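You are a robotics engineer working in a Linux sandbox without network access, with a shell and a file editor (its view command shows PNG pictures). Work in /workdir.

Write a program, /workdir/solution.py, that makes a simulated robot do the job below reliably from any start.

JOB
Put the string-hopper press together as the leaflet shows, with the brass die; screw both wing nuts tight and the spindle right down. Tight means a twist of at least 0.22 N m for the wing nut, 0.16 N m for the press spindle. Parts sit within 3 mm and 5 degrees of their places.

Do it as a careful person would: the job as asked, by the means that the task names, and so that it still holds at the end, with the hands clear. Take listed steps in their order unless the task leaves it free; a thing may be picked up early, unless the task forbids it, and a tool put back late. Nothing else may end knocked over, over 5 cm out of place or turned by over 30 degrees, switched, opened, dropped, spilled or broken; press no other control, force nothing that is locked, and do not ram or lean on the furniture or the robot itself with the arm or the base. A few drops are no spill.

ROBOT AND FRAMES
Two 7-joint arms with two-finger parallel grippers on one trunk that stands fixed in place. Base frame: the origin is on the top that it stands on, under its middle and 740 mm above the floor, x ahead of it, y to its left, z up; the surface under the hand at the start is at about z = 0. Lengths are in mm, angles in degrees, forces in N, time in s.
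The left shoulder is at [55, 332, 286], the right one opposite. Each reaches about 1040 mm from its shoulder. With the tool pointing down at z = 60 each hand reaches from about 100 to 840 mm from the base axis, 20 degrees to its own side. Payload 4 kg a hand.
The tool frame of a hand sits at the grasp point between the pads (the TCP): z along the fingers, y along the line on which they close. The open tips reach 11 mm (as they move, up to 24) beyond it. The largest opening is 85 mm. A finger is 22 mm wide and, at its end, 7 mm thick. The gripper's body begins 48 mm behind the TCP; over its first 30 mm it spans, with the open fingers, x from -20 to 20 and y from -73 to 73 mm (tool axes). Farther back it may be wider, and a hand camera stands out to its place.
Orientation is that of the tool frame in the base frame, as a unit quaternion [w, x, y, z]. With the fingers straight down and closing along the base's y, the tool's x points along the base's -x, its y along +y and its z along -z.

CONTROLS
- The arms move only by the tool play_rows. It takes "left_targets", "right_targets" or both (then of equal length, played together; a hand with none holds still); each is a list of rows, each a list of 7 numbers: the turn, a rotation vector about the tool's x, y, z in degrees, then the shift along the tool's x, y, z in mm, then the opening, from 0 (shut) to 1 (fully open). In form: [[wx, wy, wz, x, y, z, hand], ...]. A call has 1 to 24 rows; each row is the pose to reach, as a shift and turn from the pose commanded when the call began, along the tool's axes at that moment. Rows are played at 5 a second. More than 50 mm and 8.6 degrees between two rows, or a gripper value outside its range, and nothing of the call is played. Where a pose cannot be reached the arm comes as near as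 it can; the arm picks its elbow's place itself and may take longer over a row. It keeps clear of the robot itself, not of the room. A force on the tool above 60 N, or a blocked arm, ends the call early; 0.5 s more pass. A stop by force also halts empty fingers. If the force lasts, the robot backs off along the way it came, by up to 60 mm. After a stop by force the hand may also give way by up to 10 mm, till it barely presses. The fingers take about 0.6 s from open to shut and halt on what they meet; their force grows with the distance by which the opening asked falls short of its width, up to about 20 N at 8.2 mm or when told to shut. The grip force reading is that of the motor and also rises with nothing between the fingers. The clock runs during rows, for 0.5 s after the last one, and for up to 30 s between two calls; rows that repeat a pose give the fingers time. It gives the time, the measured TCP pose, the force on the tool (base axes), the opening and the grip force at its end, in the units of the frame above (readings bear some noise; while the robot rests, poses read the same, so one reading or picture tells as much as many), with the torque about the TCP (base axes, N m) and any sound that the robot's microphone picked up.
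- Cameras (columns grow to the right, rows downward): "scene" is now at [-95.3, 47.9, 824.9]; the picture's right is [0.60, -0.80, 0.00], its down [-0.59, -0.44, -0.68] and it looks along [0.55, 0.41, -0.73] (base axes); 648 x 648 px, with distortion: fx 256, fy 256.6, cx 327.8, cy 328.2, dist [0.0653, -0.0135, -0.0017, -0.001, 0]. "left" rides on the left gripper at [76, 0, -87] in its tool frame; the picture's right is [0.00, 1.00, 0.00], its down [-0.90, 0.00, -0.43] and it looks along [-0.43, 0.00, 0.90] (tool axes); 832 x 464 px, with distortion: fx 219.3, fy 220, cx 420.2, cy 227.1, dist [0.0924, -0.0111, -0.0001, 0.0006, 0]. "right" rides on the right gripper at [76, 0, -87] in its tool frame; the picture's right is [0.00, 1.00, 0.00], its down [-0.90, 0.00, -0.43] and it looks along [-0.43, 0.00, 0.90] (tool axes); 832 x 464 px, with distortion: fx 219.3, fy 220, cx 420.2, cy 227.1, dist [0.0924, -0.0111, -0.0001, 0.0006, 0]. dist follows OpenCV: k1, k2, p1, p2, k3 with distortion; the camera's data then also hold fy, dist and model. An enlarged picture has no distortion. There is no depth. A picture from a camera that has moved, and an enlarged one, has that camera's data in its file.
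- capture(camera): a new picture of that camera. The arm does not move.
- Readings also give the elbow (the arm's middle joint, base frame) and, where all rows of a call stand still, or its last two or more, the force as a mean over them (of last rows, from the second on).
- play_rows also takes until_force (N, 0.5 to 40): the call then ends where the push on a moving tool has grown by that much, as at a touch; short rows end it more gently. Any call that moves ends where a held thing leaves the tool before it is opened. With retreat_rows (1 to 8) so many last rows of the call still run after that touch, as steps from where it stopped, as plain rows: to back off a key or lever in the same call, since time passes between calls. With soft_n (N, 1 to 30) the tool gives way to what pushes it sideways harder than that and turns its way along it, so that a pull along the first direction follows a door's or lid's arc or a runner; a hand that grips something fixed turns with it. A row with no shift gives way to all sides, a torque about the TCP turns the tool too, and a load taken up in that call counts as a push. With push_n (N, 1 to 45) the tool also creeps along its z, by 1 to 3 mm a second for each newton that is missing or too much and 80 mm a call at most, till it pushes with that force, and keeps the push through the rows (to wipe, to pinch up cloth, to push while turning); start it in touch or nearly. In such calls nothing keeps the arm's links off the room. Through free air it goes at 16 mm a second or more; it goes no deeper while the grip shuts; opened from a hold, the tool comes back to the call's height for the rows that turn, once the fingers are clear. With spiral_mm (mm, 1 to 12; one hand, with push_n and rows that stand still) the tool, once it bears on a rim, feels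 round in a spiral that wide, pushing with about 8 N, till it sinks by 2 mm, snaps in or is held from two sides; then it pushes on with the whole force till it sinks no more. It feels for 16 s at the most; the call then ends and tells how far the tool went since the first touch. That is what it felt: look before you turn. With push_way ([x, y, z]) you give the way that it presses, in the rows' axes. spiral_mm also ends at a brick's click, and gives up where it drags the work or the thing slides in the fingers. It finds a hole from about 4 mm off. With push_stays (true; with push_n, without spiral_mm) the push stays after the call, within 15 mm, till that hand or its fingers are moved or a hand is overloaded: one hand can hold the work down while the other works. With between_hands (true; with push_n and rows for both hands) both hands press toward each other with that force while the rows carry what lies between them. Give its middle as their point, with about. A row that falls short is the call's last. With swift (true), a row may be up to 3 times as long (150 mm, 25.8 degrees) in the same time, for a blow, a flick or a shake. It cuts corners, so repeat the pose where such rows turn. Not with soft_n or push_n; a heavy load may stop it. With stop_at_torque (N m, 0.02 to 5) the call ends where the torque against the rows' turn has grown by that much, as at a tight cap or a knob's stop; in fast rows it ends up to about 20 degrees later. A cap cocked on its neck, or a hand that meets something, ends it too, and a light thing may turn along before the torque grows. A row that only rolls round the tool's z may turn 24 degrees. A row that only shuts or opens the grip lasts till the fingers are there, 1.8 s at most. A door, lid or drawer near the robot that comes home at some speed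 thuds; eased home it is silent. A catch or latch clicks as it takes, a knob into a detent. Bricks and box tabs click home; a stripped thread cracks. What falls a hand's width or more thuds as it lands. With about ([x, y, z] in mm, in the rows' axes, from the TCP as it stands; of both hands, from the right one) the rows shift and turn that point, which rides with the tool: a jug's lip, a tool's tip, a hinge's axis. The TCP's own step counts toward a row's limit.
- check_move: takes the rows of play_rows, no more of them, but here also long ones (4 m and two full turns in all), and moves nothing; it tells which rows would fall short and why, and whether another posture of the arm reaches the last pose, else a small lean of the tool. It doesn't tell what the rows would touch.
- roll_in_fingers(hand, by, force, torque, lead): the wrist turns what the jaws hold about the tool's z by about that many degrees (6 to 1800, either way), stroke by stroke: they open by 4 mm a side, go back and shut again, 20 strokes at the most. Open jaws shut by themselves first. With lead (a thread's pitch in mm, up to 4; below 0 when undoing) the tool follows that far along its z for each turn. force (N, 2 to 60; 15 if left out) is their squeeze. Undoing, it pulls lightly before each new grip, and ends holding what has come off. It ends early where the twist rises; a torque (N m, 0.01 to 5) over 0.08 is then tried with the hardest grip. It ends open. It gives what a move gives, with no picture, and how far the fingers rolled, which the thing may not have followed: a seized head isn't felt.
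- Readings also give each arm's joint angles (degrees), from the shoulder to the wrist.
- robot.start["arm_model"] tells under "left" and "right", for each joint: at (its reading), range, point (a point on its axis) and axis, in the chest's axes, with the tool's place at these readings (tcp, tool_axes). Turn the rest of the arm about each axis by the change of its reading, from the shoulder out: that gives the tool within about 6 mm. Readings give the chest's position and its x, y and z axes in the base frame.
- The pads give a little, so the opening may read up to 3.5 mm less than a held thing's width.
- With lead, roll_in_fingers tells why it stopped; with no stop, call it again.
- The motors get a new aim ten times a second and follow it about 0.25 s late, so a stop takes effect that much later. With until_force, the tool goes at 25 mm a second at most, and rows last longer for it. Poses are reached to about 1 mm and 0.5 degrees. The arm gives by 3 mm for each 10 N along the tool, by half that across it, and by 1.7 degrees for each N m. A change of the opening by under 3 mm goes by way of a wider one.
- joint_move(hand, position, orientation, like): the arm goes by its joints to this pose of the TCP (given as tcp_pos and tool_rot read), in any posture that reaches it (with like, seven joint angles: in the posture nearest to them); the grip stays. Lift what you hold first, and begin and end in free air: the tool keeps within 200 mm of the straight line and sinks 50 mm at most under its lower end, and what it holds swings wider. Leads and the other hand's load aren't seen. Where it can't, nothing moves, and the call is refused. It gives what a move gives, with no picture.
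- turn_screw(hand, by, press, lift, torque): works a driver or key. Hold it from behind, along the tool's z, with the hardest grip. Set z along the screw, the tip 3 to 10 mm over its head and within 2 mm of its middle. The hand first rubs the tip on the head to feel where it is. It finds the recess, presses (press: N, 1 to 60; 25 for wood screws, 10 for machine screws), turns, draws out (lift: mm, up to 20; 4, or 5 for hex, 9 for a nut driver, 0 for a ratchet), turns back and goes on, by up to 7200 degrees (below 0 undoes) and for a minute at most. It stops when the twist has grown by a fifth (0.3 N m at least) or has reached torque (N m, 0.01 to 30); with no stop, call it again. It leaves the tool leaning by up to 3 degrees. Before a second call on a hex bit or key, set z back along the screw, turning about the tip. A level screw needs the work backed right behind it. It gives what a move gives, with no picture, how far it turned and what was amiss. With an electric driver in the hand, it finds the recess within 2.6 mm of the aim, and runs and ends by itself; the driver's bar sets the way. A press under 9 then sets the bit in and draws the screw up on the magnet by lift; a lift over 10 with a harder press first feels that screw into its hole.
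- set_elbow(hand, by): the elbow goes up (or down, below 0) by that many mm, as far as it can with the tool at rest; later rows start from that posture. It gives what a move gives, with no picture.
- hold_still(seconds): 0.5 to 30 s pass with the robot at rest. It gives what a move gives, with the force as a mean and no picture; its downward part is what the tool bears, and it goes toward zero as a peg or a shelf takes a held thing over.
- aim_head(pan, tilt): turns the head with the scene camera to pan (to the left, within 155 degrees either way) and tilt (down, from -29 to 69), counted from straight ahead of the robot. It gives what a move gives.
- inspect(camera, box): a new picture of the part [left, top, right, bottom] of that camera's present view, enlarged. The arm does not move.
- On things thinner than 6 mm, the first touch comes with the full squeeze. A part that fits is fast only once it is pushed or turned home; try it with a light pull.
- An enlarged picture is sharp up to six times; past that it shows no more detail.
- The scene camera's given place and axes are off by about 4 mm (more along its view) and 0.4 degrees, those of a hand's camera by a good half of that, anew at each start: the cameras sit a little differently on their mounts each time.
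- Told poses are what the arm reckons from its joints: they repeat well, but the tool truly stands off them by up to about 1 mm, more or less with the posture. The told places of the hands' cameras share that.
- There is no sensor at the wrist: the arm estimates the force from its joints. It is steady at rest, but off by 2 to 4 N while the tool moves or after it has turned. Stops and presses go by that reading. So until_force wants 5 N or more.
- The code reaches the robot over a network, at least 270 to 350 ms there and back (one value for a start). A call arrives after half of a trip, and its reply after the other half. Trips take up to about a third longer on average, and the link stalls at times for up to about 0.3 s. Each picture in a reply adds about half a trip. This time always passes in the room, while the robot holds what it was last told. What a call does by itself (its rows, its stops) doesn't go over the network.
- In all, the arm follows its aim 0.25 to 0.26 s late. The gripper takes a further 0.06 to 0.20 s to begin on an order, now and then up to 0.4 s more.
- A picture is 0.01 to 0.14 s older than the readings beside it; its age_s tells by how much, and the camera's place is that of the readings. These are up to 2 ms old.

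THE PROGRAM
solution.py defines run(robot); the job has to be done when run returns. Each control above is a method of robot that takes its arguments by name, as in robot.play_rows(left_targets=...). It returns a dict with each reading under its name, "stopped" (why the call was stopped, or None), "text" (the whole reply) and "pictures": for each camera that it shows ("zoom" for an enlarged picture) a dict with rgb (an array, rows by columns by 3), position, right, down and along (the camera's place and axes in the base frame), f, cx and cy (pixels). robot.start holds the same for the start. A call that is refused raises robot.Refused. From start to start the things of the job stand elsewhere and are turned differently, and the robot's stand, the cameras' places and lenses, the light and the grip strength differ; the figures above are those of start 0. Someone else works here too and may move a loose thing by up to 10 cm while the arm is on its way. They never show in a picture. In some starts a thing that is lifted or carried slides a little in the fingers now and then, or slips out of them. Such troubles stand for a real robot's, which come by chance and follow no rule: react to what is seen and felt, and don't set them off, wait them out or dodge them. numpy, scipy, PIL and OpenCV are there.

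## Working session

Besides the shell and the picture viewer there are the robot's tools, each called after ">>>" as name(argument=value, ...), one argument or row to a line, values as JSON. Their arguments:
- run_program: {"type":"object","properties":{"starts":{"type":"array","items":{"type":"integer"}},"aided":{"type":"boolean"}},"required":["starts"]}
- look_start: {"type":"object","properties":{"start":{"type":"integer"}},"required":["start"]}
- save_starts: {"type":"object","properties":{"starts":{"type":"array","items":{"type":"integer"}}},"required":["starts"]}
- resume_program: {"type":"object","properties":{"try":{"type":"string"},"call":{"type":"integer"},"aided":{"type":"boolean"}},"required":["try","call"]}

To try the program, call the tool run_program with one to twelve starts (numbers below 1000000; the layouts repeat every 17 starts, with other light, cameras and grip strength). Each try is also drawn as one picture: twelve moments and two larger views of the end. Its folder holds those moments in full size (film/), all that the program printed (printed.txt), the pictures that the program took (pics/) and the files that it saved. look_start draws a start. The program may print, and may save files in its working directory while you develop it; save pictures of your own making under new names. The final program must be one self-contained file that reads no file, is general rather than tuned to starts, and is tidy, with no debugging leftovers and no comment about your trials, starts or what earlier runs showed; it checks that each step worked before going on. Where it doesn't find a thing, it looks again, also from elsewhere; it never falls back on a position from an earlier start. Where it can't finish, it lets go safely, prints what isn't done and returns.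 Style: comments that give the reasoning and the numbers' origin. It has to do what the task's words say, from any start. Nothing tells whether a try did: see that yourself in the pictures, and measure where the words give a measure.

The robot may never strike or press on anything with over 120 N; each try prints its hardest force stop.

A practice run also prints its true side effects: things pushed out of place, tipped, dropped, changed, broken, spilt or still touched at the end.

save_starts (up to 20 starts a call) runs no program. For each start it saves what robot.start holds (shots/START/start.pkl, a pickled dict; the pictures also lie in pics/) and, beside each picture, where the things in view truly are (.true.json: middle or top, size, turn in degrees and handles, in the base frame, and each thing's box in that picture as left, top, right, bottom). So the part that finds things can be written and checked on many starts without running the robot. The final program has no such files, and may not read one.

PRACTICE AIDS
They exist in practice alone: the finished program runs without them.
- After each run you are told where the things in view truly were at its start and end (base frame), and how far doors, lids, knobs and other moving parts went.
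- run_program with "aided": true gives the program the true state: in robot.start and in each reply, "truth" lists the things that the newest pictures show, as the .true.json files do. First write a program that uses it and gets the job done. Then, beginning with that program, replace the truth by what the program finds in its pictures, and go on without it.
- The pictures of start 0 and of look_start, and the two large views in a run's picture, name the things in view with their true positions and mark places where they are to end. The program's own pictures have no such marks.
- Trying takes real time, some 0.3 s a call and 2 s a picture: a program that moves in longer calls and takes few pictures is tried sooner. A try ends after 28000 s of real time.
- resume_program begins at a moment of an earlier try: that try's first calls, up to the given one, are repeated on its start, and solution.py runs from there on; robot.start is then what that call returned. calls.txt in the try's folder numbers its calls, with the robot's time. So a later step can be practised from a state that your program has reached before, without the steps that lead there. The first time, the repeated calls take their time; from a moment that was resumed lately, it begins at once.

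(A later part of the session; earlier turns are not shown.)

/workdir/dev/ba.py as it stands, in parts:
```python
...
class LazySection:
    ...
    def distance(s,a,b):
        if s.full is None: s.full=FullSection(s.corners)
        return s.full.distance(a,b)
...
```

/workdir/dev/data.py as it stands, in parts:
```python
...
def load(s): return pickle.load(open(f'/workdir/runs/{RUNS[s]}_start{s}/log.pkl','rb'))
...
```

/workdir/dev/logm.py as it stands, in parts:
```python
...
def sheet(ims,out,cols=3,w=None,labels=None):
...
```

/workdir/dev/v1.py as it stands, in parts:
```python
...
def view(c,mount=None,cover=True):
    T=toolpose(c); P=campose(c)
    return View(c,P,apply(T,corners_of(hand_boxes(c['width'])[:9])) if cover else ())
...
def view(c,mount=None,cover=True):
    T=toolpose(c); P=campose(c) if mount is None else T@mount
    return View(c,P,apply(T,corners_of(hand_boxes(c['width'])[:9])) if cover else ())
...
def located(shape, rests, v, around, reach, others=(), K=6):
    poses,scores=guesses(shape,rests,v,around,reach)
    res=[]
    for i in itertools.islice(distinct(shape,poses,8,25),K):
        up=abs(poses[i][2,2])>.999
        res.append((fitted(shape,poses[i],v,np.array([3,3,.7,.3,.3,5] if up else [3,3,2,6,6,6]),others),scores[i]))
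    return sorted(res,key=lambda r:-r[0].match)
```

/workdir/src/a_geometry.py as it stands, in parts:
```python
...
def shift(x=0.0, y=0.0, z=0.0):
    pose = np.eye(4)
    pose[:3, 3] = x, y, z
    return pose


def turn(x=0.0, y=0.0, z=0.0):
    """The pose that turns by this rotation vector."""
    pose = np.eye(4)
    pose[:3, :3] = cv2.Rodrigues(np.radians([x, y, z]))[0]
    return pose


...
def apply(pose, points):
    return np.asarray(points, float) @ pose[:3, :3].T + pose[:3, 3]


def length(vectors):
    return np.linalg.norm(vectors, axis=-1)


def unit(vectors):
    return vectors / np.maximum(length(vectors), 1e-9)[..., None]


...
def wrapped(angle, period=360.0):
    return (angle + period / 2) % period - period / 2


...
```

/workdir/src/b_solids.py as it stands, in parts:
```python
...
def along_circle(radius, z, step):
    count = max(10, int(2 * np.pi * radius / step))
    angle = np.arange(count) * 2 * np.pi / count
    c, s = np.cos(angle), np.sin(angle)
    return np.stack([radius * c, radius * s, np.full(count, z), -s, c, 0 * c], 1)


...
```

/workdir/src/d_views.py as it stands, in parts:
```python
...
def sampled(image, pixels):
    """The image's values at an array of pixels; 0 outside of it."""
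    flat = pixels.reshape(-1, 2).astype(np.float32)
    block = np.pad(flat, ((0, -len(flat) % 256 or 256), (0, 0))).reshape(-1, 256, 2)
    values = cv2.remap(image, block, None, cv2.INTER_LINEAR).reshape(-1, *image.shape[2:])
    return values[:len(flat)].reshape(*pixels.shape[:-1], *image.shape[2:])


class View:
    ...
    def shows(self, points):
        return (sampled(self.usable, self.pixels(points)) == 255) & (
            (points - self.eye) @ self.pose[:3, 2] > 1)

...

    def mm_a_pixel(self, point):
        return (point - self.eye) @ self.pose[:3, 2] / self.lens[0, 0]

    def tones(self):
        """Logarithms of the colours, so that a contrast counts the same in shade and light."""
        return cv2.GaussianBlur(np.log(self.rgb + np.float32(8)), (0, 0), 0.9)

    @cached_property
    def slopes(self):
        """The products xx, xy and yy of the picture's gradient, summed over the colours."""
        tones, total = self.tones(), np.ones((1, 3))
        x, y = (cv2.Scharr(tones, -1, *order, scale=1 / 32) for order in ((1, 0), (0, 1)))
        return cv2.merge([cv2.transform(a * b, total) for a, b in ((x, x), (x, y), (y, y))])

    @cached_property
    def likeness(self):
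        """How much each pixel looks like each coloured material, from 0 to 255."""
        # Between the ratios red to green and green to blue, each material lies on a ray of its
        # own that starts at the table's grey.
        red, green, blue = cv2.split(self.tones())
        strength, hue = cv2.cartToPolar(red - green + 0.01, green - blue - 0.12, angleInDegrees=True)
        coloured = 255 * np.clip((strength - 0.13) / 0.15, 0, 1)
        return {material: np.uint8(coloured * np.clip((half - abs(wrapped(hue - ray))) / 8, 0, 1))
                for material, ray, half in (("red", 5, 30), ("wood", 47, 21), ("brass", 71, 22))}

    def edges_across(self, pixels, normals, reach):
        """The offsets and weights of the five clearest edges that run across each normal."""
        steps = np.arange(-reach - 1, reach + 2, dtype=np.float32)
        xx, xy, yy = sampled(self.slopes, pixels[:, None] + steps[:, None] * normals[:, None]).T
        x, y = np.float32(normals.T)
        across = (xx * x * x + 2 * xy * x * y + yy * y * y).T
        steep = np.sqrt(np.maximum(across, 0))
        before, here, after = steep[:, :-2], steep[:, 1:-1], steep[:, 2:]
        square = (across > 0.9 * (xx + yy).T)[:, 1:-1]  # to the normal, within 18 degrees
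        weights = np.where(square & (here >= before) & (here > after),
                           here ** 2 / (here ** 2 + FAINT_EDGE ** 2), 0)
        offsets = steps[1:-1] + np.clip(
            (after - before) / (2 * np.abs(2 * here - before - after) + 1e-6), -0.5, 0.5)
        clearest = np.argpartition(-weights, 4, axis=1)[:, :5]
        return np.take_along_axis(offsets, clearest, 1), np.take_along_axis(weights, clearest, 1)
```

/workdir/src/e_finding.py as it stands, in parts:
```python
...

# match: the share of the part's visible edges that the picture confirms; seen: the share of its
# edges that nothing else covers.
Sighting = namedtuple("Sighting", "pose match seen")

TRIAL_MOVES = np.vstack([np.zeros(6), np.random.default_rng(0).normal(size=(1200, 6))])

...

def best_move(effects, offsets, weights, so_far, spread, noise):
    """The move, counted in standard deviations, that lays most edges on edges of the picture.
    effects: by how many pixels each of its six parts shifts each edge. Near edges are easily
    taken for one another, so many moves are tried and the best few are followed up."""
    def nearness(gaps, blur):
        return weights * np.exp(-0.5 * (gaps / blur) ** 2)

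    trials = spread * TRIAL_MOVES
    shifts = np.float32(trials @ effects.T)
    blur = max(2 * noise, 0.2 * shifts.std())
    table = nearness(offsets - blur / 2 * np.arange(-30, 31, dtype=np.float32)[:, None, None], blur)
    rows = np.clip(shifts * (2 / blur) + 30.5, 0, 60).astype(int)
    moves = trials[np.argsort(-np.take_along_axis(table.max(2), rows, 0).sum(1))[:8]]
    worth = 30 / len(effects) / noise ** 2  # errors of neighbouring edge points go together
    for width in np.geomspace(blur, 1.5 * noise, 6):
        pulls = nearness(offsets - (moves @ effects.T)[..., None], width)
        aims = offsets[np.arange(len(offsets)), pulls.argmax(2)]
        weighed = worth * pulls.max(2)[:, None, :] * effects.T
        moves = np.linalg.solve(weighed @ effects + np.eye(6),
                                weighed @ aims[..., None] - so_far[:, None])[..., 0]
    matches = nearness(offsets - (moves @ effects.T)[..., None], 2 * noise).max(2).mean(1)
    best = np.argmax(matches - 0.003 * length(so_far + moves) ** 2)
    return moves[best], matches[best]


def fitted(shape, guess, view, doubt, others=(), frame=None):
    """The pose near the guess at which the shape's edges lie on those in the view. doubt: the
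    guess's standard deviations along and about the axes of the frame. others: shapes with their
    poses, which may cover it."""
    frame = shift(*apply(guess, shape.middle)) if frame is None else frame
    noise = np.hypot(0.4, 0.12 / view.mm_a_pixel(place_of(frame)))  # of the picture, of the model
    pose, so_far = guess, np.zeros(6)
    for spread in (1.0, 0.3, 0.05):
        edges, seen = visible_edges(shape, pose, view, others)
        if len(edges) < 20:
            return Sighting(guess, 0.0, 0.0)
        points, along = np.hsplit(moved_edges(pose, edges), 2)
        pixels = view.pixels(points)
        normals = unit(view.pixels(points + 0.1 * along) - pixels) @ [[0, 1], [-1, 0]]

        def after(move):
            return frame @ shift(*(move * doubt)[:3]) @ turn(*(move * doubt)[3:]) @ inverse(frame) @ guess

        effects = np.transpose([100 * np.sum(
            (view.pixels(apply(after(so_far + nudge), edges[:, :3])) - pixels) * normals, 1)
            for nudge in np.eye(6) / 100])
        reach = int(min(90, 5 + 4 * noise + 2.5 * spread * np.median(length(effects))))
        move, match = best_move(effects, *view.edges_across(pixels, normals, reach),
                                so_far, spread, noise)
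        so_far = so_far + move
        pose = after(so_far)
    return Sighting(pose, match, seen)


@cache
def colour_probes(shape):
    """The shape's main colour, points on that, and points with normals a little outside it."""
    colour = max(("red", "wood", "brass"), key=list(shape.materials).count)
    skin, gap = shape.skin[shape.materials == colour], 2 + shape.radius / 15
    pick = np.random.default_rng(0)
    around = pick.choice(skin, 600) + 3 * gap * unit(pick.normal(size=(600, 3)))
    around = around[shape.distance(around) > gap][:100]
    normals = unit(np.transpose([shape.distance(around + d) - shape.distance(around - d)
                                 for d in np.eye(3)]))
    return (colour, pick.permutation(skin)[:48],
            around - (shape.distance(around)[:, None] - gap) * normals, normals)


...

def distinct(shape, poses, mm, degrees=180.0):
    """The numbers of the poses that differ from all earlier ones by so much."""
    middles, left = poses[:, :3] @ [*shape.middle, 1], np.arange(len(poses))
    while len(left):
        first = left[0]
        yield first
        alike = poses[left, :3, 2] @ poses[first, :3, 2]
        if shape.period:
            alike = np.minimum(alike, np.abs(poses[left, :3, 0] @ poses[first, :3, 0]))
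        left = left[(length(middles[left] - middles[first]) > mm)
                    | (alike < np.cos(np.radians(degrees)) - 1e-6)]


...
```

```bash
cd /workdir && cat src/f_arm.py dev/collect.py dev/data.py dev/v1.py dev/v5.py dev/v3.py
```

```text
# ---------------------------------------------------------------------------------------------
# One arm: what it can reach, and its moves.
# ---------------------------------------------------------------------------------------------

UPPER_ARM, FOREARM, WRIST_TO_TCP = 420.8, 314.3, 310.0  # from the joints in the arm model
FULLY_OPEN = 85.0
ROWS_A_CALL = 24


class Trouble(Exception):
    """A step did not go as it should; the text says how."""


def stepped(start, poses, mm, degrees):
    """The way from start through the poses, cut into steps no longer than mm and degrees."""
    steps = []
    for a, b in zip([start, *poses], poses):
        way, rotation = place_of(inverse(a) @ b), turn_of(inverse(a) @ b)
        count = max(1, int(np.ceil(max(length(way) / mm, length(rotation) / degrees) - 0.02)))
        steps += [a @ shift(*way * share) @ turn(*rotation * share)
                  for share in np.arange(1, count + 1) / count]
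    return steps


def as_rows(start, poses, opening):
    rows = [np.zeros(7)]
    for move in inverse(start) @ np.array(poses):
        rotation = turn_of(move)
        if length(rotation - rows[-1][:3]) > 180:  # past half a turn, go on round the same way
            rotation -= 360 * unit(rotation)
        rows.append(np.hstack([rotation, place_of(move), np.clip(opening / FULLY_OPEN, 0, 1)]))
    return np.array(rows[1:]).tolist()


class Arm:
    def __init__(self, robot, side):
        self.robot, self.side = robot, side
        joints = np.array(robot.start["arm_model"][side]["point"]) + robot.start["chest position"]
        self.shoulder = np.array([*joints[0, :2], joints[1, 2]])
        self.note(robot.start)
        self.opening = min(self.width, FULLY_OPEN)

    def note(self, reply):
        def reading(name):
            return np.array(reply[f"{self.side}_{name}"], float)

        self.pose = shift(*reading("tcp_pos"))
        self.pose[:3, :3] = Rotation.from_quat(np.roll(reading("tool_rot"), -1)).as_matrix()
        self.force, self.torque = reading("ft_force"), reading("torque")
        self.width = float(reading("width"))
        self.joints = reading("joint angles")
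        self.joints[::2] *= 1 if self.side == "left" else -1  # the right arm counts these backwards
        return reply

    def postures(self, poses):
        """For each pose, with the elbow straight up: the arm's heading, the bends of shoulder and
        elbow, and the wrist's roll, bend and roll."""
        wrist = place_of(poses) - WRIST_TO_TCP * poses[..., :3, 2] - self.shoulder
        span, bearing = length(wrist), np.arctan2(wrist[..., 1], wrist[..., 0])
        elbow = np.arccos(np.clip((span ** 2 - UPPER_ARM ** 2 - FOREARM ** 2)
                                  / (2 * UPPER_ARM * FOREARM), -1, 1))
        shoulder = np.arccos(wrist[..., 2] / span) - np.arctan2(
            FOREARM * np.sin(elbow), UPPER_ARM + FOREARM * np.cos(elbow))
        out = np.stack([np.cos(bearing), np.sin(bearing), 0 * bearing], -1)
        slope = (shoulder + elbow)[..., None]
        forearm = np.stack([out * np.cos(slope) - Z * np.sin(slope), np.cross(Z, out),
                            out * np.sin(slope) + Z * np.cos(slope)], -2)
        m = forearm @ poses[..., :3, :3]
        bent = np.where(m[..., 0, 2] < -0.5 * np.abs(m[..., 1, 2]), -1, 1)  # rather than roll > 115
        return np.degrees(np.stack([
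            bearing, shoulder, elbow, np.arctan2(bent * m[..., 1, 2], bent * m[..., 0, 2]),
            bent * np.arccos(np.clip(m[..., 2, 2], -1, 1)),
            np.arctan2(-bent * m[..., 2, 1], bent * m[..., 2, 0])], -1))

    def pose_in(self, posture):
        bearing, shoulder, elbow, roll, bend, tool_roll = posture
        return (shift(*self.shoulder) @ turn(z=bearing) @ turn(y=shoulder) @ shift(z=UPPER_ARM)
                @ turn(y=elbow) @ shift(z=FOREARM) @ turn(z=roll) @ turn(y=bend)
                @ turn(z=tool_roll + 180) @ shift(z=WRIST_TO_TCP))

    def strain(self, poses):
        """0 for a pose that comes easy, a few units near a joint's end, infinite out of reach."""
        angles = self.postures(poses)
        # Some degrees inside the joints' ranges, since the arm picks its elbow's place itself.
        spare = np.minimum(angles - [-150, -60, 14, -160, -60, -165],
                           [150, 115, 142, 160, 112, 165] - angles)
        near_ends = np.sum(np.clip(1 - spare / [20, 20, 10, 30, 15, 40], 0, 1) ** 2, -1)
        straight_wrist = np.clip(1 - angles[..., 4] / 25, 0, 1)  # where its two rolls race
        return np.where(spare.min(-1) < 0, np.inf, near_ends + 2 * straight_wrist)

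    def over(self, point, height):
        """An easy upright pose, as nearly over the point as the arm gets at that height."""
        out = np.asarray(point)[:2] - self.shoulder[:2]
        return (shift(*self.shoulder[:2], height) @ turn(z=np.clip(heading(out), -90, 90))
                @ shift(np.clip(length(out), 260, 590)) @ turn(x=180))

    def between(self, start, goal):
        """Poses from start to goal with each joint turning evenly, so that none meets its end."""
        a, b = self.postures(np.array([start, goal]))
        poses = np.array([self.pose_in(a + (b - a) * share) for share in np.linspace(0, 1, 9)])
        moves = inverse(poses[:-1]) @ poses[1:]
        count = int(8 * max(length(place_of(moves)).max() / 30, length(turn_of(moves)).max() / 7.5))
        return np.array([self.pose_in(a + (b - a) * s) for s in np.linspace(0, 1, count + 2)])

    def can_follow(self, poses):
        """Asks the robot whether it would get through these poses from where it is."""
        some = [poses[int(i)] for i in np.linspace(0, len(poses) - 1, min(len(poses), ROWS_A_CALL))]
        rows = as_rows(self.pose, some, self.opening)
        return "fall short" not in self.robot.check_move(**{self.side + "_targets": rows})["text"]

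    def move(self, poses, mm=40.0, degrees=8.0, opening=None, **stops):
        """Goes through the poses at so many mm and degrees a row; returns why it stopped, if so."""
        self.opening = self.opening if opening is None else opening
        start, steps = self.pose, stepped(self.pose, poses, mm, degrees)
        for some in np.array_split(steps, -(-len(steps) // ROWS_A_CALL)):
            rows = as_rows(start, some, self.opening)
            reply = self.note(self.robot.play_rows(**{self.side + "_targets": rows}, **stops))
            if reply["stopped"]:
                return reply["stopped"]
            start = some[-1]
        return None

    def go(self, poses, **how):
        """A move that has to get to its end."""
        stopped = self.move(poses, **how)
        miss = inverse(poses[-1]) @ self.pose
        if stopped or length(place_of(miss)) > 5 or length(turn_of(miss)) > 3:
            raise Trouble(stopped or "the arm fell short of its pose")

    def grip(self, opening):
        self.move([self.pose], opening=opening)  # such a row lasts till the fingers are there


import pickle, time
def rough_stand(robot):
    c=robot.start['pictures']['scene']
    x,y=np.meshgrid(np.arange(0,900,5.),np.arange(-1000,1000,5.))
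    uv=project(c,np.stack([x,y,0*x+15],-1).reshape(-1,3)).reshape(*x.shape,2).astype(np.float32)
    t=np.log(cv2.remap(c['rgb'],uv[...,0],uv[...,1],cv2.INTER_LINEAR)+4.)
    red=((t[...,0]-t[...,1]>.5)&(t[...,1]-t[...,2]<.55*(t[...,0]-t[...,1]))).astype(np.float32)
    k=cv2.GaussianBlur(red,(0,0),14).argmax()
    return np.array([x.flat[k],y.flat[k]])
def project(c,P):
    P=np.atleast_2d(np.asarray(P,float))-c['position']
    z=np.maximum(P@c['along'],1); x=P@c['right']/z; y=P@c['down']/z
    if 'dist' in c:
        k1,k2,p1,p2,k3=c['dist']; r2=np.minimum(x*x+y*y,4); k=1+k1*r2+k2*r2*r2
        x,y=x*k,y*k
    return np.c_[c['f']*x+c['cx'],c.get('fy',c['f'])*y+c['cy']]
def run(robot):
    LOG=[]; t0=time.time(); print('began',time.strftime('%X'))
    def keep(r,tag):
        c=dict(list(r['pictures'].values())[0]); c.update(tag=tag,p=arm.pose[:3,3].copy(),R=arm.pose[:3,:3].copy(),q=arm.joints.copy(),width=arm.width,side=arm.side,truth=r.get('truth'),stop=k)
        LOG.append(c); return c
    centre=rough_stand(robot)
    arm,idle=sorted((Arm(robot,s) for s in ('left','right')),key=lambda a:length(a.shoulder[:2]-centre))
    def fly(a,goal):
        up=a.pose.copy(); up[2,3]=goal[2,3]
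        way=a.between(up,goal); ok=a.can_follow(way); a.go(way)
        print(ok,np.round(a.joints),np.round(a.postures(a.pose)))
    try:
        fly(idle,idle.over(idle.shoulder+[300,0,0],420))
        out=unit(centre-arm.shoulder[:2]); h=heading(out)
        stops=[arm.over(centre+230*np.array([np.cos(a),np.sin(a)]),360) for a in np.radians(h+np.array([45,135,-135,-45]))]
        things={}
        for k,s in enumerate(stops):
            fly(arm,s); c=keep(robot.capture(camera=arm.side),'wide')
            if k%2==0: keep(robot.inspect(camera=arm.side,box=[265,230,575,370]),'fingers')
            for t in c['truth'] or []:
                if not any(n in t['name'] for n in ('press','die','piston','nut')) or 'size' not in t: continue
                P=np.array(t['centre']); order=np.argsort([length(apply(q,[-20,0,0])[:2]-P[:2]) for q in stops])
                if k not in order[:2]: continue
                uv=project(c,P)[0]; r=(max(t['size'])/2+25)*c['f']/((P-c['position'])@c['along'])
                box=[max(0,int(uv[0]-r)),max(0,int(uv[1]-r)),min(832,int(uv[0]+r)),min(464,int(uv[1]+r))]
                if box[2]-box[0]>20 and box[3]-box[1]>20: keep(robot.inspect(camera=arm.side,box=box),t['name'])['thing']=t
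            arm.go([s@shift(y=40)]); keep(robot.capture(camera=arm.side),'wide y')
            arm.go([s@shift(x=-40)]); keep(robot.capture(camera=arm.side),'wide x')
    finally:
        pickle.dump(LOG,open('log.pkl','wb'))
    print('centre',centre,len(LOG),'pictures',round(time.time()-t0),'s real')
import pickle,glob,json,numpy as np
RUNS={0:'020',9:'020',11:'020',**{s:'022' for s in (2,3,4,5,6,8,10,12,13,15,26,28)}}
def load(s): return pickle.load(open(f'/workdir/runs/{RUNS[s]}_start{s}/log.pkl','rb'))
def truths(L):
    seen={}
    for c in L:
        for t in c['truth'] or []:
            if 'size' in t: seen[(t['name'],tuple(np.round(np.array(t['centre'])/8)))]=t
    out=[]
    for t in seen.values():
        if not any(o['name']==t['name'] and np.linalg.norm(np.array(o['centre'])-t['centre'])<5 for o in out): out.append(t)
    return out
def campose(c):
    T=np.eye(4); T[:3,0]=c['right'];T[:3,1]=c['down'];T[:3,2]=c['along'];T[:3,3]=c['position']; return T
def toolpose(c):
    T=np.eye(4); T[:3,:3]=c['R']; T[:3,3]=c['p']; return T
import sys; sys.path.insert(0,'/workdir/dev')
from logm import sheet
from data import *
for f in ['a_geometry','b_solids','c_parts','d_views','e_finding']: exec(open(f'/workdir/src/{f}.py').read())
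np.set_printoptions(precision=2,suppress=True,linewidth=200)
SH={'press stand':STAND,'brass die':DIE,'press barrel':BARREL,'wooden piston':PISTON,'press bridge':BRIDGE,'wing nut':NUT,'press spindle':SPINDLE}
def tpose(t):
    sh=SH[t['name']]
    if sh is SPINDLE: return shift(*t['centre'])@turn(z=t['yaw'])@turn(x=t['tilt'])@shift(z=-45)
    return shift(*t['centre'][:2])@turn(z=t['yaw'])
def view(c,mount=None,cover=True):
    T=toolpose(c); P=campose(c)
    return View(c,P,apply(T,corners_of(hand_boxes(c['width'])[:9])) if cover else ())
import time
def overlay(v,sh,pose,im=None,col=(0,255,255),others=()):
    im=v.rgb.copy() if im is None else im
    e,_=visible_edges(sh,pose,v,others)
    for p in v.pixels(apply(pose,e[:,:3])): cv2.circle(im,(int(p[0]*8),int(p[1]*8)),8,col,-1,cv2.LINE_AA,3)
    return im
def calibrate(c):
    M=inverse(toolpose(c))@campose(c)
    f=fitted(OPEN_PADS,np.eye(4),View(c,M),np.array([3,3,4,.2,.2,.2]))
    return inverse(f.pose)@M,f
def view(c,mount=None,cover=True):
    T=toolpose(c); P=campose(c) if mount is None else T@mount
    return View(c,P,apply(T,corners_of(hand_boxes(c['width'])[:9])) if cover else ())
MT=pickle.load(open('/workdir/dev/mounts.pkl','rb'))
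RESTS={STAND:[np.eye(4)],DIE:[np.eye(4),turn(y=90),turn(y=180)],BARREL:[np.eye(4),turn(y=90),turn(y=180)],PISTON:[np.eye(4),turn(y=100),turn(y=180)],
 BRIDGE:[np.eye(4),turn(x=90),turn(y=90),turn(y=180)],NUT:[np.eye(4),turn(x=90),turn(x=90)@turn(z=22),turn(x=90)@turn(z=-22),turn(x=121)],
 SPINDLE:[turn(x=a) for a in (95.6,75,60,45,30,0)]}
RESTS={k:[resting(k,o) for o in v] for k,v in RESTS.items()}
def located(shape, rests, v, around, reach, others=(), K=6):
    poses,scores=guesses(shape,rests,v,around,reach)
    res=[]
    for i in itertools.islice(distinct(shape,poses,8,25),K):
        up=abs(poses[i][2,2])>.999
        res.append((fitted(shape,poses[i],v,np.array([3,3,.7,.3,.3,5] if up else [3,3,2,6,6,6]),others),scores[i]))
    return sorted(res,key=lambda r:-r[0].match)
exec(open('/workdir/dev/v1.py').read())
R={};bad=[]
for s in RUNS:
    L=load(s); TT=truths(L); st=[tpose(t) for t in TT if t['name']=='press stand'][0]
    for c in L:
        if 'thing' not in c: continue
        t=c['thing']; name=t['name']
        if name=='star die': t=dict(t,name='brass die')
        sh=SH[t['name']]; v=view(c,MT[s]); T=tpose(t); t0=time.time()
        oth=[] if sh is STAND else [(STAND,st)]
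        r=located(sh,RESTS[sh],v,apply(T,colour_probes(sh)[1].mean(0))+[4,-3,0],18,oth)
        if not r: R.setdefault(name,[]).append([s,99,99,99,99,99,0,0,0,0,0]); continue
        f,sc=r[0]; d=apply(f.pose,sh.middle)-apply(T,sh.middle)
        yaw=wrapped(heading(f.pose[:3,0])-heading(T[:3,0]),180) if sh.period else 0
        rival=max([g.match for g,_ in r if length(apply(g.pose,sh.middle)-apply(f.pose,sh.middle))>1 or angle_between(g.pose[:3,2],f.pose[:3,2])>5]+[0])
        row=[s,*d,yaw,angle_between(f.pose[:3,2],T[:3,2]),f.match,f.seen,sc,rival,time.time()-t0]
        R.setdefault(name,[]).append(row)
        if name!='star die' and (length(d)>4.5 or abs(yaw)>3 or row[5]>4 or f.match<.4) and f.seen>.3: bad.append((overlay(v,sh,f.pose,others=oth),f'{name} {np.round(row,2)}'))
for n,a in R.items():
    a=np.array(a); g=a[a[:,7]>.6]
    print(n,len(a),len(g))
    if len(g): print('   rms',np.sqrt((g[:,1:6]**2).mean(0)),'match',np.percentile(g[:,6],[0,10,50,100]),'colour',np.percentile(g[:,8],[0,10,50]),'rival',np.percentile(g[:,9]/g[:,6],[50,100]),'t',g[:,10].mean().round(2))
print(len(bad))
if bad: sheet([b[0] for b in bad[:12]],'/workdir/pics/m.png',3,640,[b[1] for b in bad[:12]])
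exec(open('/workdir/dev/v1.py').read())
import time
def raised_points(view, others):
    def texture(v):
        grey=v.tones().mean(2); return grey-cv2.GaussianBlur(grey,(0,0),2.0)
    mine=texture(view)
    grey=view.tones().mean(2)
    edge=cv2.Canny(*(np.int16(1000*cv2.Sobel(grey,-1,*d)/8) for d in ((1,0),(0,1))),20,35,L2gradient=True)
    pixels=np.argwhere((edge>0)&(view.usable>0))[:,::-1].astype(float)
    pixels=pixels[view.rays(pixels)[:,2]<-.3]
    patch=np.array(list(itertools.product((-2,0,2),repeat=2))+list(itertools.product((-1,1),repeat=2)))
    around=pixels[:,None]+patch
    rays=view.rays(around); rays=(rays/-rays[...,2:]).astype(np.float32)
    def norm(a):
        a=a-a.mean(1,keepdims=True); return a
    a=norm(sampled(view.tones(),around)); ea=(a*a).sum((1,2))
    near=np.linspace(1/3000,1/140,90); cost=[]
    tones=[o.tones() for o in others]
    for n in near:
        pts=view.eye+rays/n; cs=[]
        for o,t in zip(others,tones):
            uv=o.pixels(pts); b=norm(sampled(t,uv))
            c=((a-b)**2).sum((1,2))/(ea+(b*b).sum((1,2)))
            cs.append(np.where(sampled(o.usable,uv[:,4])==255,c,np.nan))
        cost.append(cs)
    cost=np.array(cost)
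    both=~np.isnan(cost).any(1); cost=np.nan_to_num(cost,nan=.1).mean(1)
    k=cost[1:-1].argmin(0)+1; i=np.arange(len(k))
    l,m,r=cost[k-1,i],cost[k,i],cost[k+1,i]
    rival=np.where(np.abs(np.arange(len(near))[:,None]-k)>3,cost,9).min(0)
    ok=both[k,i]&(m<.1)&(rival>2*m+.02)
    n=near[k]+(near[1]-near[0])*.5*(l-r)/np.maximum(l+r-2*m,1e-6)
    return (view.eye+rays[:,4]/n[:,None])[ok]
if __name__=='__main__':
  ims=[]
  for s in (13,4,9,2):
    L=load(s); P=[];t0=time.time()
    for k in range(4):
        vs=[view(c) for c in L if c['stop']==k and c['tag'].startswith('wide')]
        P.append(raised_points(vs[0],vs[1:]))
    P=np.vstack(P); print(s,len(P),(P[:,2]>8).sum(),time.time()-t0)
    st=[t for t in truths(L) if t['name']=='press stand'][0]['centre']
    im=np.full((950,950,3),255,np.uint8); px=lambda p:(int(475+(p[0]-st[0])),int(475-(p[1]-st[1])))
    for p in P[np.argsort(P[:,2])]:
        if p[2]<-15: continue
        c=(200,200,200) if p[2]<8 else cv2.applyColorMap(np.uint8([[255*(min(p[2],270)/270)**.5]]),cv2.COLORMAP_JET)[0,0,::-1].tolist()
        cv2.circle(im,px(p),1,c,-1)
    for t in truths(L):
        q=apply(shift(*t['centre'])@turn(z=t['yaw']),[(*c,0) for c in rectangle(-t['size'][0]/2,t['size'][0]/2,-t['size'][1]/2,t['size'][1]/2)])
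        cv2.polylines(im,[np.int32([px(p) for p in q])],True,(0,0,0))
    ims.append(im)
  sheet(ims,'/workdir/pics/m.png',2,950)
```

```bash
cd /workdir && cat dev/logm.py lay.py && python3 lay.py 0 4 9 11 | cut -c1-200 && cat > dev/v6.py <<'E'
exec(open('/workdir/dev/v1.py').read())
ims=[];lab=[]
for s in (0,4,9,11):
    L=load(s)
    for c in L:
        if c['tag']=='wide' and c['stop'] in (0,2): ims.append(c['rgb']); lab.append(f'{s} {c["stop"]}')
sheet(ims,'/workdir/pics/m.png',2,832,lab)
E
python3 dev/v6.py
```

```text
import pickle,sys,numpy as np
from PIL import Image,ImageDraw
def sheet(ims,out,cols=3,w=None,labels=None):
    ims=[Image.fromarray(i) for i in ims]
    w=w or min(832,1980//cols)
    ims=[i.resize((w,int(i.height*w/i.width)),Image.LANCZOS) if i.width!=w else i for i in ims]
    h=max(i.height for i in ims)
    W=Image.new('RGB',(w*cols,h*((len(ims)+cols-1)//cols)))
    for k,i in enumerate(ims):
        if labels: ImageDraw.Draw(i).text((3,3),str(labels[k]),fill=(255,255,0))
        W.paste(i,(w*(k%cols),h*(k//cols)))
    W.save(out)
if __name__=='__main__':
    L=pickle.load(open(sys.argv[1]+'/log.pkl','rb'))
    a=sys.argv[2].split('x')
    idx=eval(sys.argv[3]) if len(sys.argv)>3 else range(len(L))
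    sheet([L[i]['rgb'] for i in idx],'/workdir/pics/m.png',int(a[0]),int(a[1]) if len(a)>1 else None,[f"{i} {L[i]['tag']}" for i in idx])
import json,pickle,glob,os,sys
import numpy as np
ss=sorted(int(os.path.basename(p)) for p in glob.glob('shots/*'))
if len(sys.argv)>1: ss=[int(a) for a in sys.argv[1:]]
for s in ss:
    st=pickle.load(open(f'shots/{s}/start.pkl','rb'))
    print('==',s,'L',st['left_tcp_pos'],st['left_tool_rot'],'R',st['right_tcp_pos'],st['right_tool_rot'],'chest',st['chest position'],st['chest axes'][0],st['head pan, tilt'], st['pictures']['scene']['position'])
    seen={}
    for c in ['scene','left','right']:
        for e in json.load(open(f'shots/{s}/pics/000_{c}.true.json'))['things']:
            seen[(e['name'],tuple(e['centre']))]=e
    for e in seen.values():
        if 'size' in e: print('   ',e['name'],e['centre'],e['size'],e['yaw'],e['tilt'],e['foot_top_z'])
== 0 L [168.2, 662.5, 349.1] [0.0, -0.001, 1.0, -0.001] R [368.7, 72.7, 345.8] [0.0, 0.0, 1.0, 0.001] chest [-0.0, -0.1, 285.8] [1.0, -0.0002, 0.0] [36.5, 47.1] [-95.3  47.9 824.9]
    press stand [366.0, 555.0, 97.0] [200.0, 140.0, 194.0] 59.0 0 [0.0, 194.0]
    brass die [234.0, 669.0, 8.0] [58.0, 58.0, 16.0] -90.0 0 [0.0, 16.0]
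    press barrel [324.0, 732.0, 28.0] [51.0, 51.0, 56.0] -16.0 0 [0.0, 56.0]
    wooden piston [420.0, 772.0, 36.0] [44.0, 44.0, 72.0] -31.0 0 [0.0, 72.0]
    press bridge [458.0, 406.0, 11.0] [172.0, 26.0, 22.0] -146.0 0 [0.0, 22.0]
    wing nut [105.0, 493.0, 12.0] [42.0, 19.0, 25.0] 120.0 0 [0.0, 25.0]
    wing nut [197.0, 391.0, 12.0] [42.0, 19.0, 25.0] 101.0 0 [0.0, 25.0]
    press spindle [293.0, 274.0, 13.0] [90.0, 24.0, 90.0] 10.0 96 [-4.0, 30.0]
    leaflet [218.0, -91.0, 133.0] [420.0, 193.0, 265.0] -135.0 0 [0.0, 265.0]
    leaflet [557.0, 259.0, 133.0] [420.0, 193.0, 265.0] -132.0 0 [0.0, 265.0]
    spindle holder [347.0, 303.0, 26.0] [70.0, 70.0, 52.0] -120.0 0 [0.0, 52.0]
== 4 L [459.9, -0.5, 369.9] [0.0, 0.0, 1.0, 0.0] R [476.4, -581.8, 275.1] [-0.001, -0.001, 1.0, 0.001] chest [0.1, -0.0, 285.7] [1.0, 0.0, 0.0] [-28.6, 68.8] [-110.5  -27.   798.9]
    press stand [235.0, -215.0, 97.0] [200.0, 140.0, 194.0] 89.0 0 [0.0, 194.0]
    brass die [370.0, -481.0, 8.0] [58.0, 58.0, 16.0] 74.0 0 [0.0, 16.0]
    press barrel [388.0, -172.0, 28.0] [51.0, 51.0, 56.0] -55.0 0 [0.0, 56.0]
    press bridge [81.0, -189.0, 11.0] [172.0, 26.0, 22.0] -124.0 0 [0.0, 22.0]
    wing nut [398.0, -54.0, 12.0] [42.0, 19.0, 25.0] 22.0 0 [0.0, 25.0]
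    wing nut [328.0, -32.0, 12.0] [42.0, 19.0, 25.0] 178.0 0 [0.0, 25.0]
    press spindle [253.0, 18.0, 12.0] [90.0, 24.0, 90.0] 158.0 91 [-3.0, 28.0]
    oil cup [368.0, -569.0, 14.0] [49.0, 36.0, 28.0] 65.0 0 [0.0, 28.0]
    oil cup [369.0, -659.0, 14.0] [49.0, 36.0, 28.0] 100.0 0 [0.0, 28.0]
    oil cup [282.0, -564.0, 14.0] [49.0, 36.0, 28.0] 120.0 0 [0.0, 28.0]
    oil cup [290.0, -653.0, 14.0] [49.0, 36.0, 28.0] 90.0 0 [0.0, 28.0]
    lamp foot [255.0, -800.0, 115.0] [128.0, 128.0, 230.0] 90.0 0 [0.0, 230.0]
== 9 L [451.4, -84.6, 300.6] [-0.001, 0.0, 1.0, 0.0] R [413.7, -455.9, 317.5] [0.0, 0.0, 1.0, 0.0] chest [0.1, -0.0, 285.7] [1.0, -0.0002, 0.0] [-43.1, 59.3] [-110.4  -46.4  809.1]
    press stand [197.0, -400.0, 97.0] [200.0, 140.0, 194.0] 85.0 0 [0.0, 194.0]
    brass die [140.0, -570.0, 8.0] [58.0, 58.0, 16.0] 52.0 0 [0.0, 16.0]
    press barrel [272.0, -569.0, 28.0] [51.0, 51.0, 56.0] 174.0 0 [0.0, 56.0]
    wooden piston [65.0, -681.0, 36.0] [44.0, 44.0, 72.0] 67.0 0 [0.0, 72.0]
    press bridge [319.0, -300.0, 11.0] [172.0, 26.0, 22.0] -89.0 0 [0.0, 22.0]
    wing nut [356.0, -117.0, 12.0] [42.0, 19.0, 25.0] 117.0 0 [0.0, 25.0]
    wing nut [249.0, -210.0, 12.0] [42.0, 19.0, 25.0] 28.0 0 [0.0, 25.0]
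    press spindle [72.0, -116.0, 13.0] [90.0, 24.0, 90.0] 174.0 96 [-4.0, 30.0]
    oil cup [318.0, -719.0, 14.0] [49.0, 36.0, 28.0] 65.0 0 [0.0, 28.0]
    brown mailer [240.0, 130.0, 2.0] [191.0, 113.0, 3.0] 90.0 0 [0.0, 3.0]
== 11 L [168.7, 662.5, 344.0] [0.0, 0.001, 1.0, 0.0] R [376.0, 0.1, 341.4] [0.0, 0.0, 1.0, 0.0] chest [0.0, 0.2, 285.9] [1.0, -0.0002, 0.0] [53.8, 44.2] [-111.    66.8  829.1]
    press stand [398.0, 497.0, 97.0] [200.0, 140.0, 194.0] 59.0 0 [0.0, 194.0]
    brass die [335.0, 708.0, 8.0] [58.0, 58.0, 16.0] 60.0 0 [0.0, 16.0]
    press barrel [430.0, 744.0, 28.0] [51.0, 51.0, 56.0] 134.0 0 [0.0, 56.0]
    wooden piston [255.0, 638.0, 36.0] [44.0, 44.0, 72.0] -110.0 0 [0.0, 72.0]
    press bridge [463.0, 370.0, 11.0] [172.0, 26.0, 22.0] 41.0 0 [0.0, 22.0]
    wing nut [225.0, 556.0, 12.0] [42.0, 19.0, 25.0] -143.0 0 [0.0, 25.0]
    wing nut [185.0, 433.0, 12.0] [42.0, 19.0, 25.0] 24.0 0 [0.0, 25.0]
    press spindle [247.0, 411.0, 35.0] [90.0, 24.0, 90.0] 52.0 45 [-6.0, 76.0]
    leaflet [218.0, -91.0, 133.0] [420.0, 193.0, 265.0] -135.0 0 [0.0, 265.0]
```

View /workdir/pics/m.png

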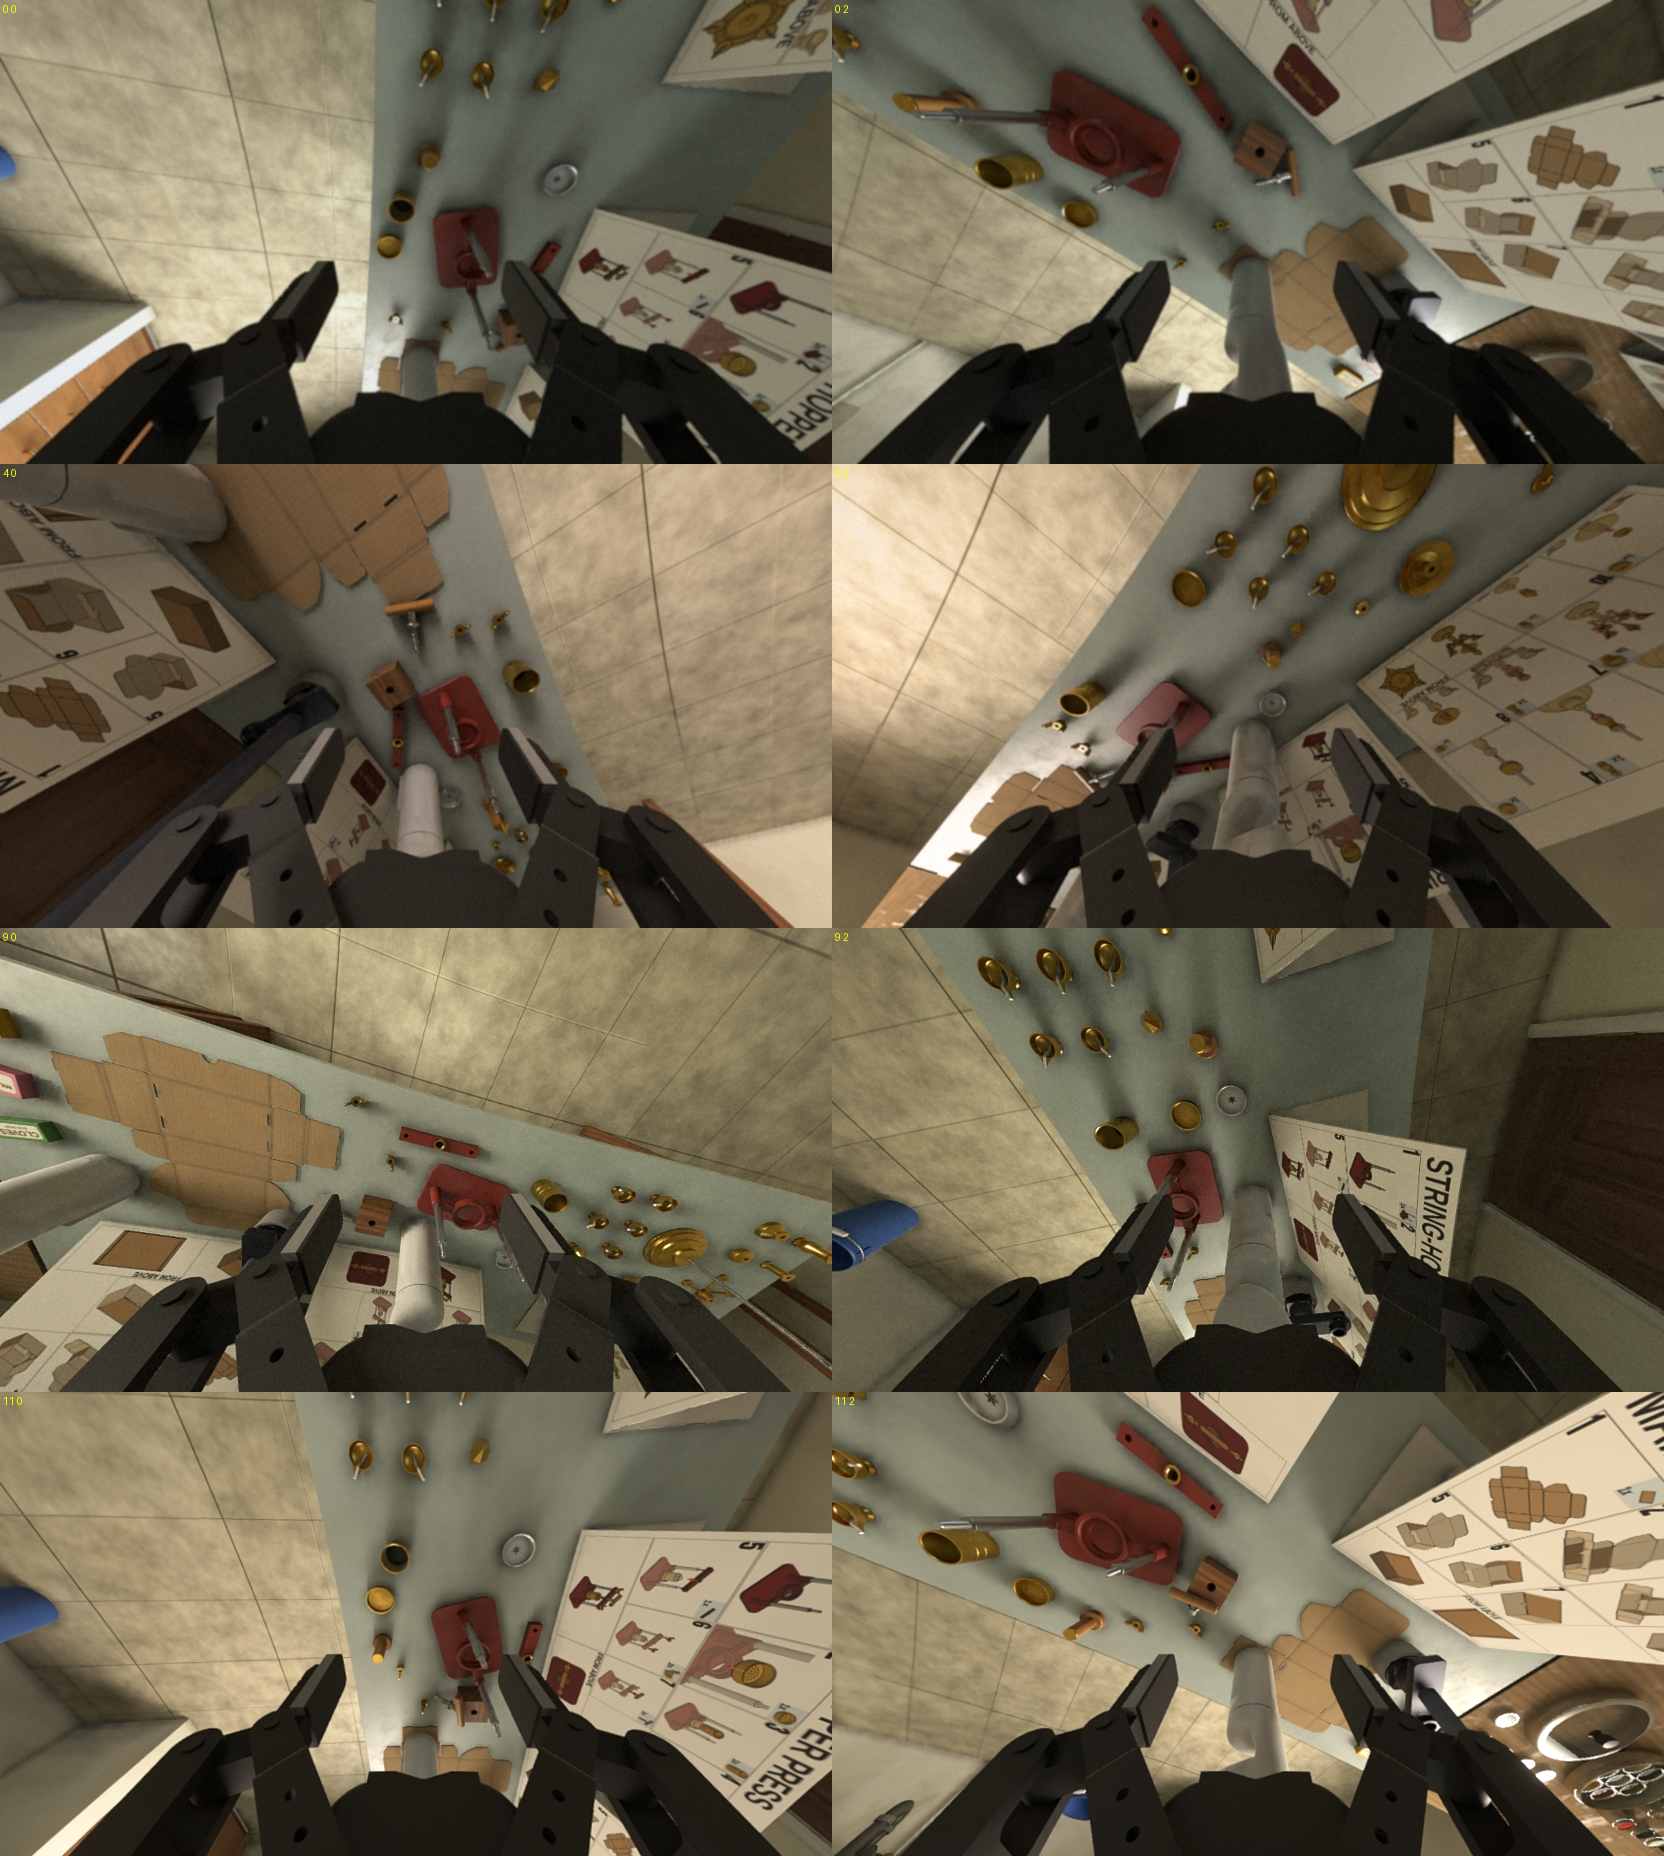

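```bash
cd /workdir && python3 - <<'E'
import re
s=open('src/d_views.py').read()
old=s[s.index("    @cached_property\n    def likeness"):s.index("    def edges_across")]
new='''    @cached_property
    def likeness(self):
        """How much each pixel looks like each coloured material: from -1 to 1, 0 where unknown."""
        # Between the ratios red to green and green to blue, each material lies on a ray of its
        # own that starts at the table's grey.
        red, green, blue = cv2.split(self.tones())
        strength, hue = cv2.cartToPolar(red - green + 0.01, green - blue - 0.12, angleInDegrees=True)
        coloured, known = np.clip((strength - 0.13) / 0.15, 0, 1), self.usable > 0
        return {name: known * (2 * coloured * np.clip((half - abs(wrapped(hue - ray))) / 8, 0, 1) - 1)
                for name, ray, half in (("red", 5, 30), ("wood", 47, 21), ("brass", 71, 22))}

'''
open('src/d_views.py','w').write(s.replace(old,new))
s=open('src/e_finding.py').read()
s=s.replace('''# match: the share of the part's visible edges that the picture confirms; seen: the share of its
# edges that nothing else covers.
Sighting = namedtuple("Sighting", "pose match seen")
''','''# match: the share of the part's visible edges that the picture confirms; seen: the share of its
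# edges that nothing else covers; proof: the mm of edge confirmed beyond what chance gives.
Sighting = namedtuple("Sighting", "pose match seen proof")
CHANCE_MATCH = 0.25  # what a wrong pose reaches once it has been fitted
''')
s=s.replace('''    matches = nearness(offsets - (moves @ effects.T)[..., None], 2 * noise).max(2).mean(1)
    best = np.argmax(matches - 0.003 * length(so_far + moves) ** 2)
''','''    matches = nearness(offsets - (moves @ effects.T)[..., None], 2 * noise).max(2)
    best = np.argmax(matches.mean(1) - 0.003 * length(so_far + moves) ** 2)
''')
s=s.replace("return Sighting(guess, 0.0, 0.0)","return Sighting(guess, 0.0, 0.0, 0.0)")
s=s.replace("move, match = best_move","move, matches = best_move").replace("                                so_far, spread, noise)","                                  so_far, spread, noise)")
s=s.replace('''    return Sighting(pose, match, seen)
''','''    sizes = shape.step * length(np.cross(along, unit(points - view.eye)))
    return Sighting(pose, sizes @ matches / sizes.sum(), seen, sizes @ (matches - CHANCE_MATCH))
''')
old=s[s.index("@cache\ndef colour_probes"):s.index("def distinct")]
new='''def spread_out(points, count):
    """So many of the points, each as far as can be from those before it."""
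    chosen, gaps = [], length(points - points.mean(0))
    for _ in range(count):
        chosen.append(points[gaps.argmax()])
        gaps = np.minimum(gaps, length(points - chosen[-1]))
    return np.array(chosen)


@cache
def colour_probes(shape):
    """The shape's main colour, points on that, and points with normals a little outside it."""
    colour = max(("red", "wood", "brass"), key=list(shape.materials).count)
    skin, gap = spread_out(shape.skin[shape.materials == colour], 48), 2 + shape.radius / 15
    around = np.vstack(skin[:, None] + 3 * gap * unit(TRIAL_MOVES[1:961, :3]).reshape(48, -1, 3))
    around = spread_out(around[shape.distance(around) > gap], 100)
    normals = unit(np.transpose([shape.distance(around + d) - shape.distance(around - d)
                                 for d in np.eye(3)]))
    return colour, skin[::-1], around - (shape.distance(around)[:, None] - gap) * normals, normals


def guesses(shape, rest, view, around, reach):
    """Poses in which the shape would explain a patch of its colour, each with a score up to 1,
    the best first. rest: its pose at the origin, which is tried at all places and headings."""
    colour, inside, outside, normals = colour_probes(shape)

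    def likeness(places, points):
        seen = (np.float32(apply(view.projection, places))[:, None]
                + np.float32(points @ view.projection[:, :3].T))
        return sampled(view.likeness[colour], seen[..., :2] / seen[..., 2:])

    middle = apply(rest, inside.mean(0))
    line = np.arange(-reach, reach + 1, min(3 + shape.radius / 20, reach / 6))
    places = np.stack(np.meshgrid(line + around[0], line + around[1], 0.0), -1).reshape(-1, 3)
    places = places[view.shows(places + middle[2] * Z)]
    places = places[likeness(places, along_circle(15, middle[2], 10)[:, :3]).max(1) > 0]
    poses, scores = [], []
    headings = shape.period if abs(rest[2, 2]) > 0.999 else 360
    for angle in np.arange(0, headings or 1, 8 if shape.radius > 60 else 15):
        pose = turn(z=angle) @ shift(*-middle[:2]) @ rest
        some = places[likeness(places, apply(pose, inside[:10])).mean(1) > -0.3]
        # Of the points outside, those count that lie beside the shape as the camera sees it.
        beside = np.maximum(0.4 - np.abs(unit(view.eye - some) @ pose[:3, :3] @ normals.T), 0)
        score = (likeness(some, apply(pose, inside)).mean(1)
                 - np.sum(beside * likeness(some, apply(pose, outside)), 1) / beside.sum(1)) / 2
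        best = np.argsort(-score)[:60]
        poses += [shift(*place) @ pose for place in some[best]]
        scores += list(score[best])
    order = np.argsort(scores)[::-1]
    return np.reshape(poses, (-1, 4, 4))[order], np.array(scores)[order]


'''
s=s.replace(old,new)
open('src/e_finding.py','w').write(s)
s=open('dev/v1.py').read()
s=s[:s.index("def located")]+'''def located(shape, rests, v, around, reach, others=(), K=2):
    res=[]
    for rest in rests:
        poses,scores=guesses(shape,rest,v,around,reach)
        for i in itertools.islice(distinct(shape,poses,8,25),K):
            if scores[i]<.25: break
            up=abs(poses[i][2,2])>.999
            res.append((fitted(shape,poses[i],v,np.array([3,3,.7,.3,.3,5] if up else [3,3,2,6,6,6]),others),scores[i]))
    return sorted(res,key=lambda r:-r[0].proof)
'''
open('dev/v1.py','w').write(s)
s=open('dev/v5.py').read()
s=s.replace("rival=max([g.match for","rival=max([g.proof/f.proof*f.match for")
open('dev/v5.py','w').write(s)
E
time python3 dev/v5.py
```

```text
press stand 30 30
   rms [ 6.54  8.01  0.48 10.33  0.19] match [0.07 0.16 0.39 0.62] colour [0.52 0.55 0.62] rival [0.01 6.84] t 0.22
brass die 27 27
   rms [1.05 1.01 0.55 0.   0.18] match [0.75 0.76 0.82 0.92] colour [0.35 0.43 0.69] rival [0.52 0.64] t 0.34
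press barrel 27 27
   rms [1.12 0.92 0.44 0.   0.23] match [0.72 0.75 0.81 0.88] colour [0.28 0.33 0.48] rival [0.75 0.83] t 0.28
wooden piston 30 30
   rms [ 4.6   5.44  4.74  0.   84.39] match [0.1  0.21 0.71 0.82] colour [0.26 0.26 0.37] rival [0.05 7.18] t 0.25
star die 23 0
wing nut 60 60
   rms [1.23 1.14 0.26 0.44 0.15] match [0.63 0.7  0.73 0.79] colour [0.43 0.62 0.78] rival [0.   0.41] t 0.49
press spindle 30 21
   rms [1.06 1.12 2.09 0.39 1.08] match [0.51 0.55 0.63 0.76] colour [0.5  0.64 0.77] rival [0.46 0.97] t 0.63
press bridge 30 30
   rms [1.03 1.31 0.66 0.24 0.19] match [0.65 0.69 0.76 0.85] colour [0.7  0.74 0.78] rival [0.56 0.73] t 0.45
30
real	1m34.241s
user	2m41.724s
sys	0m0.410s
```

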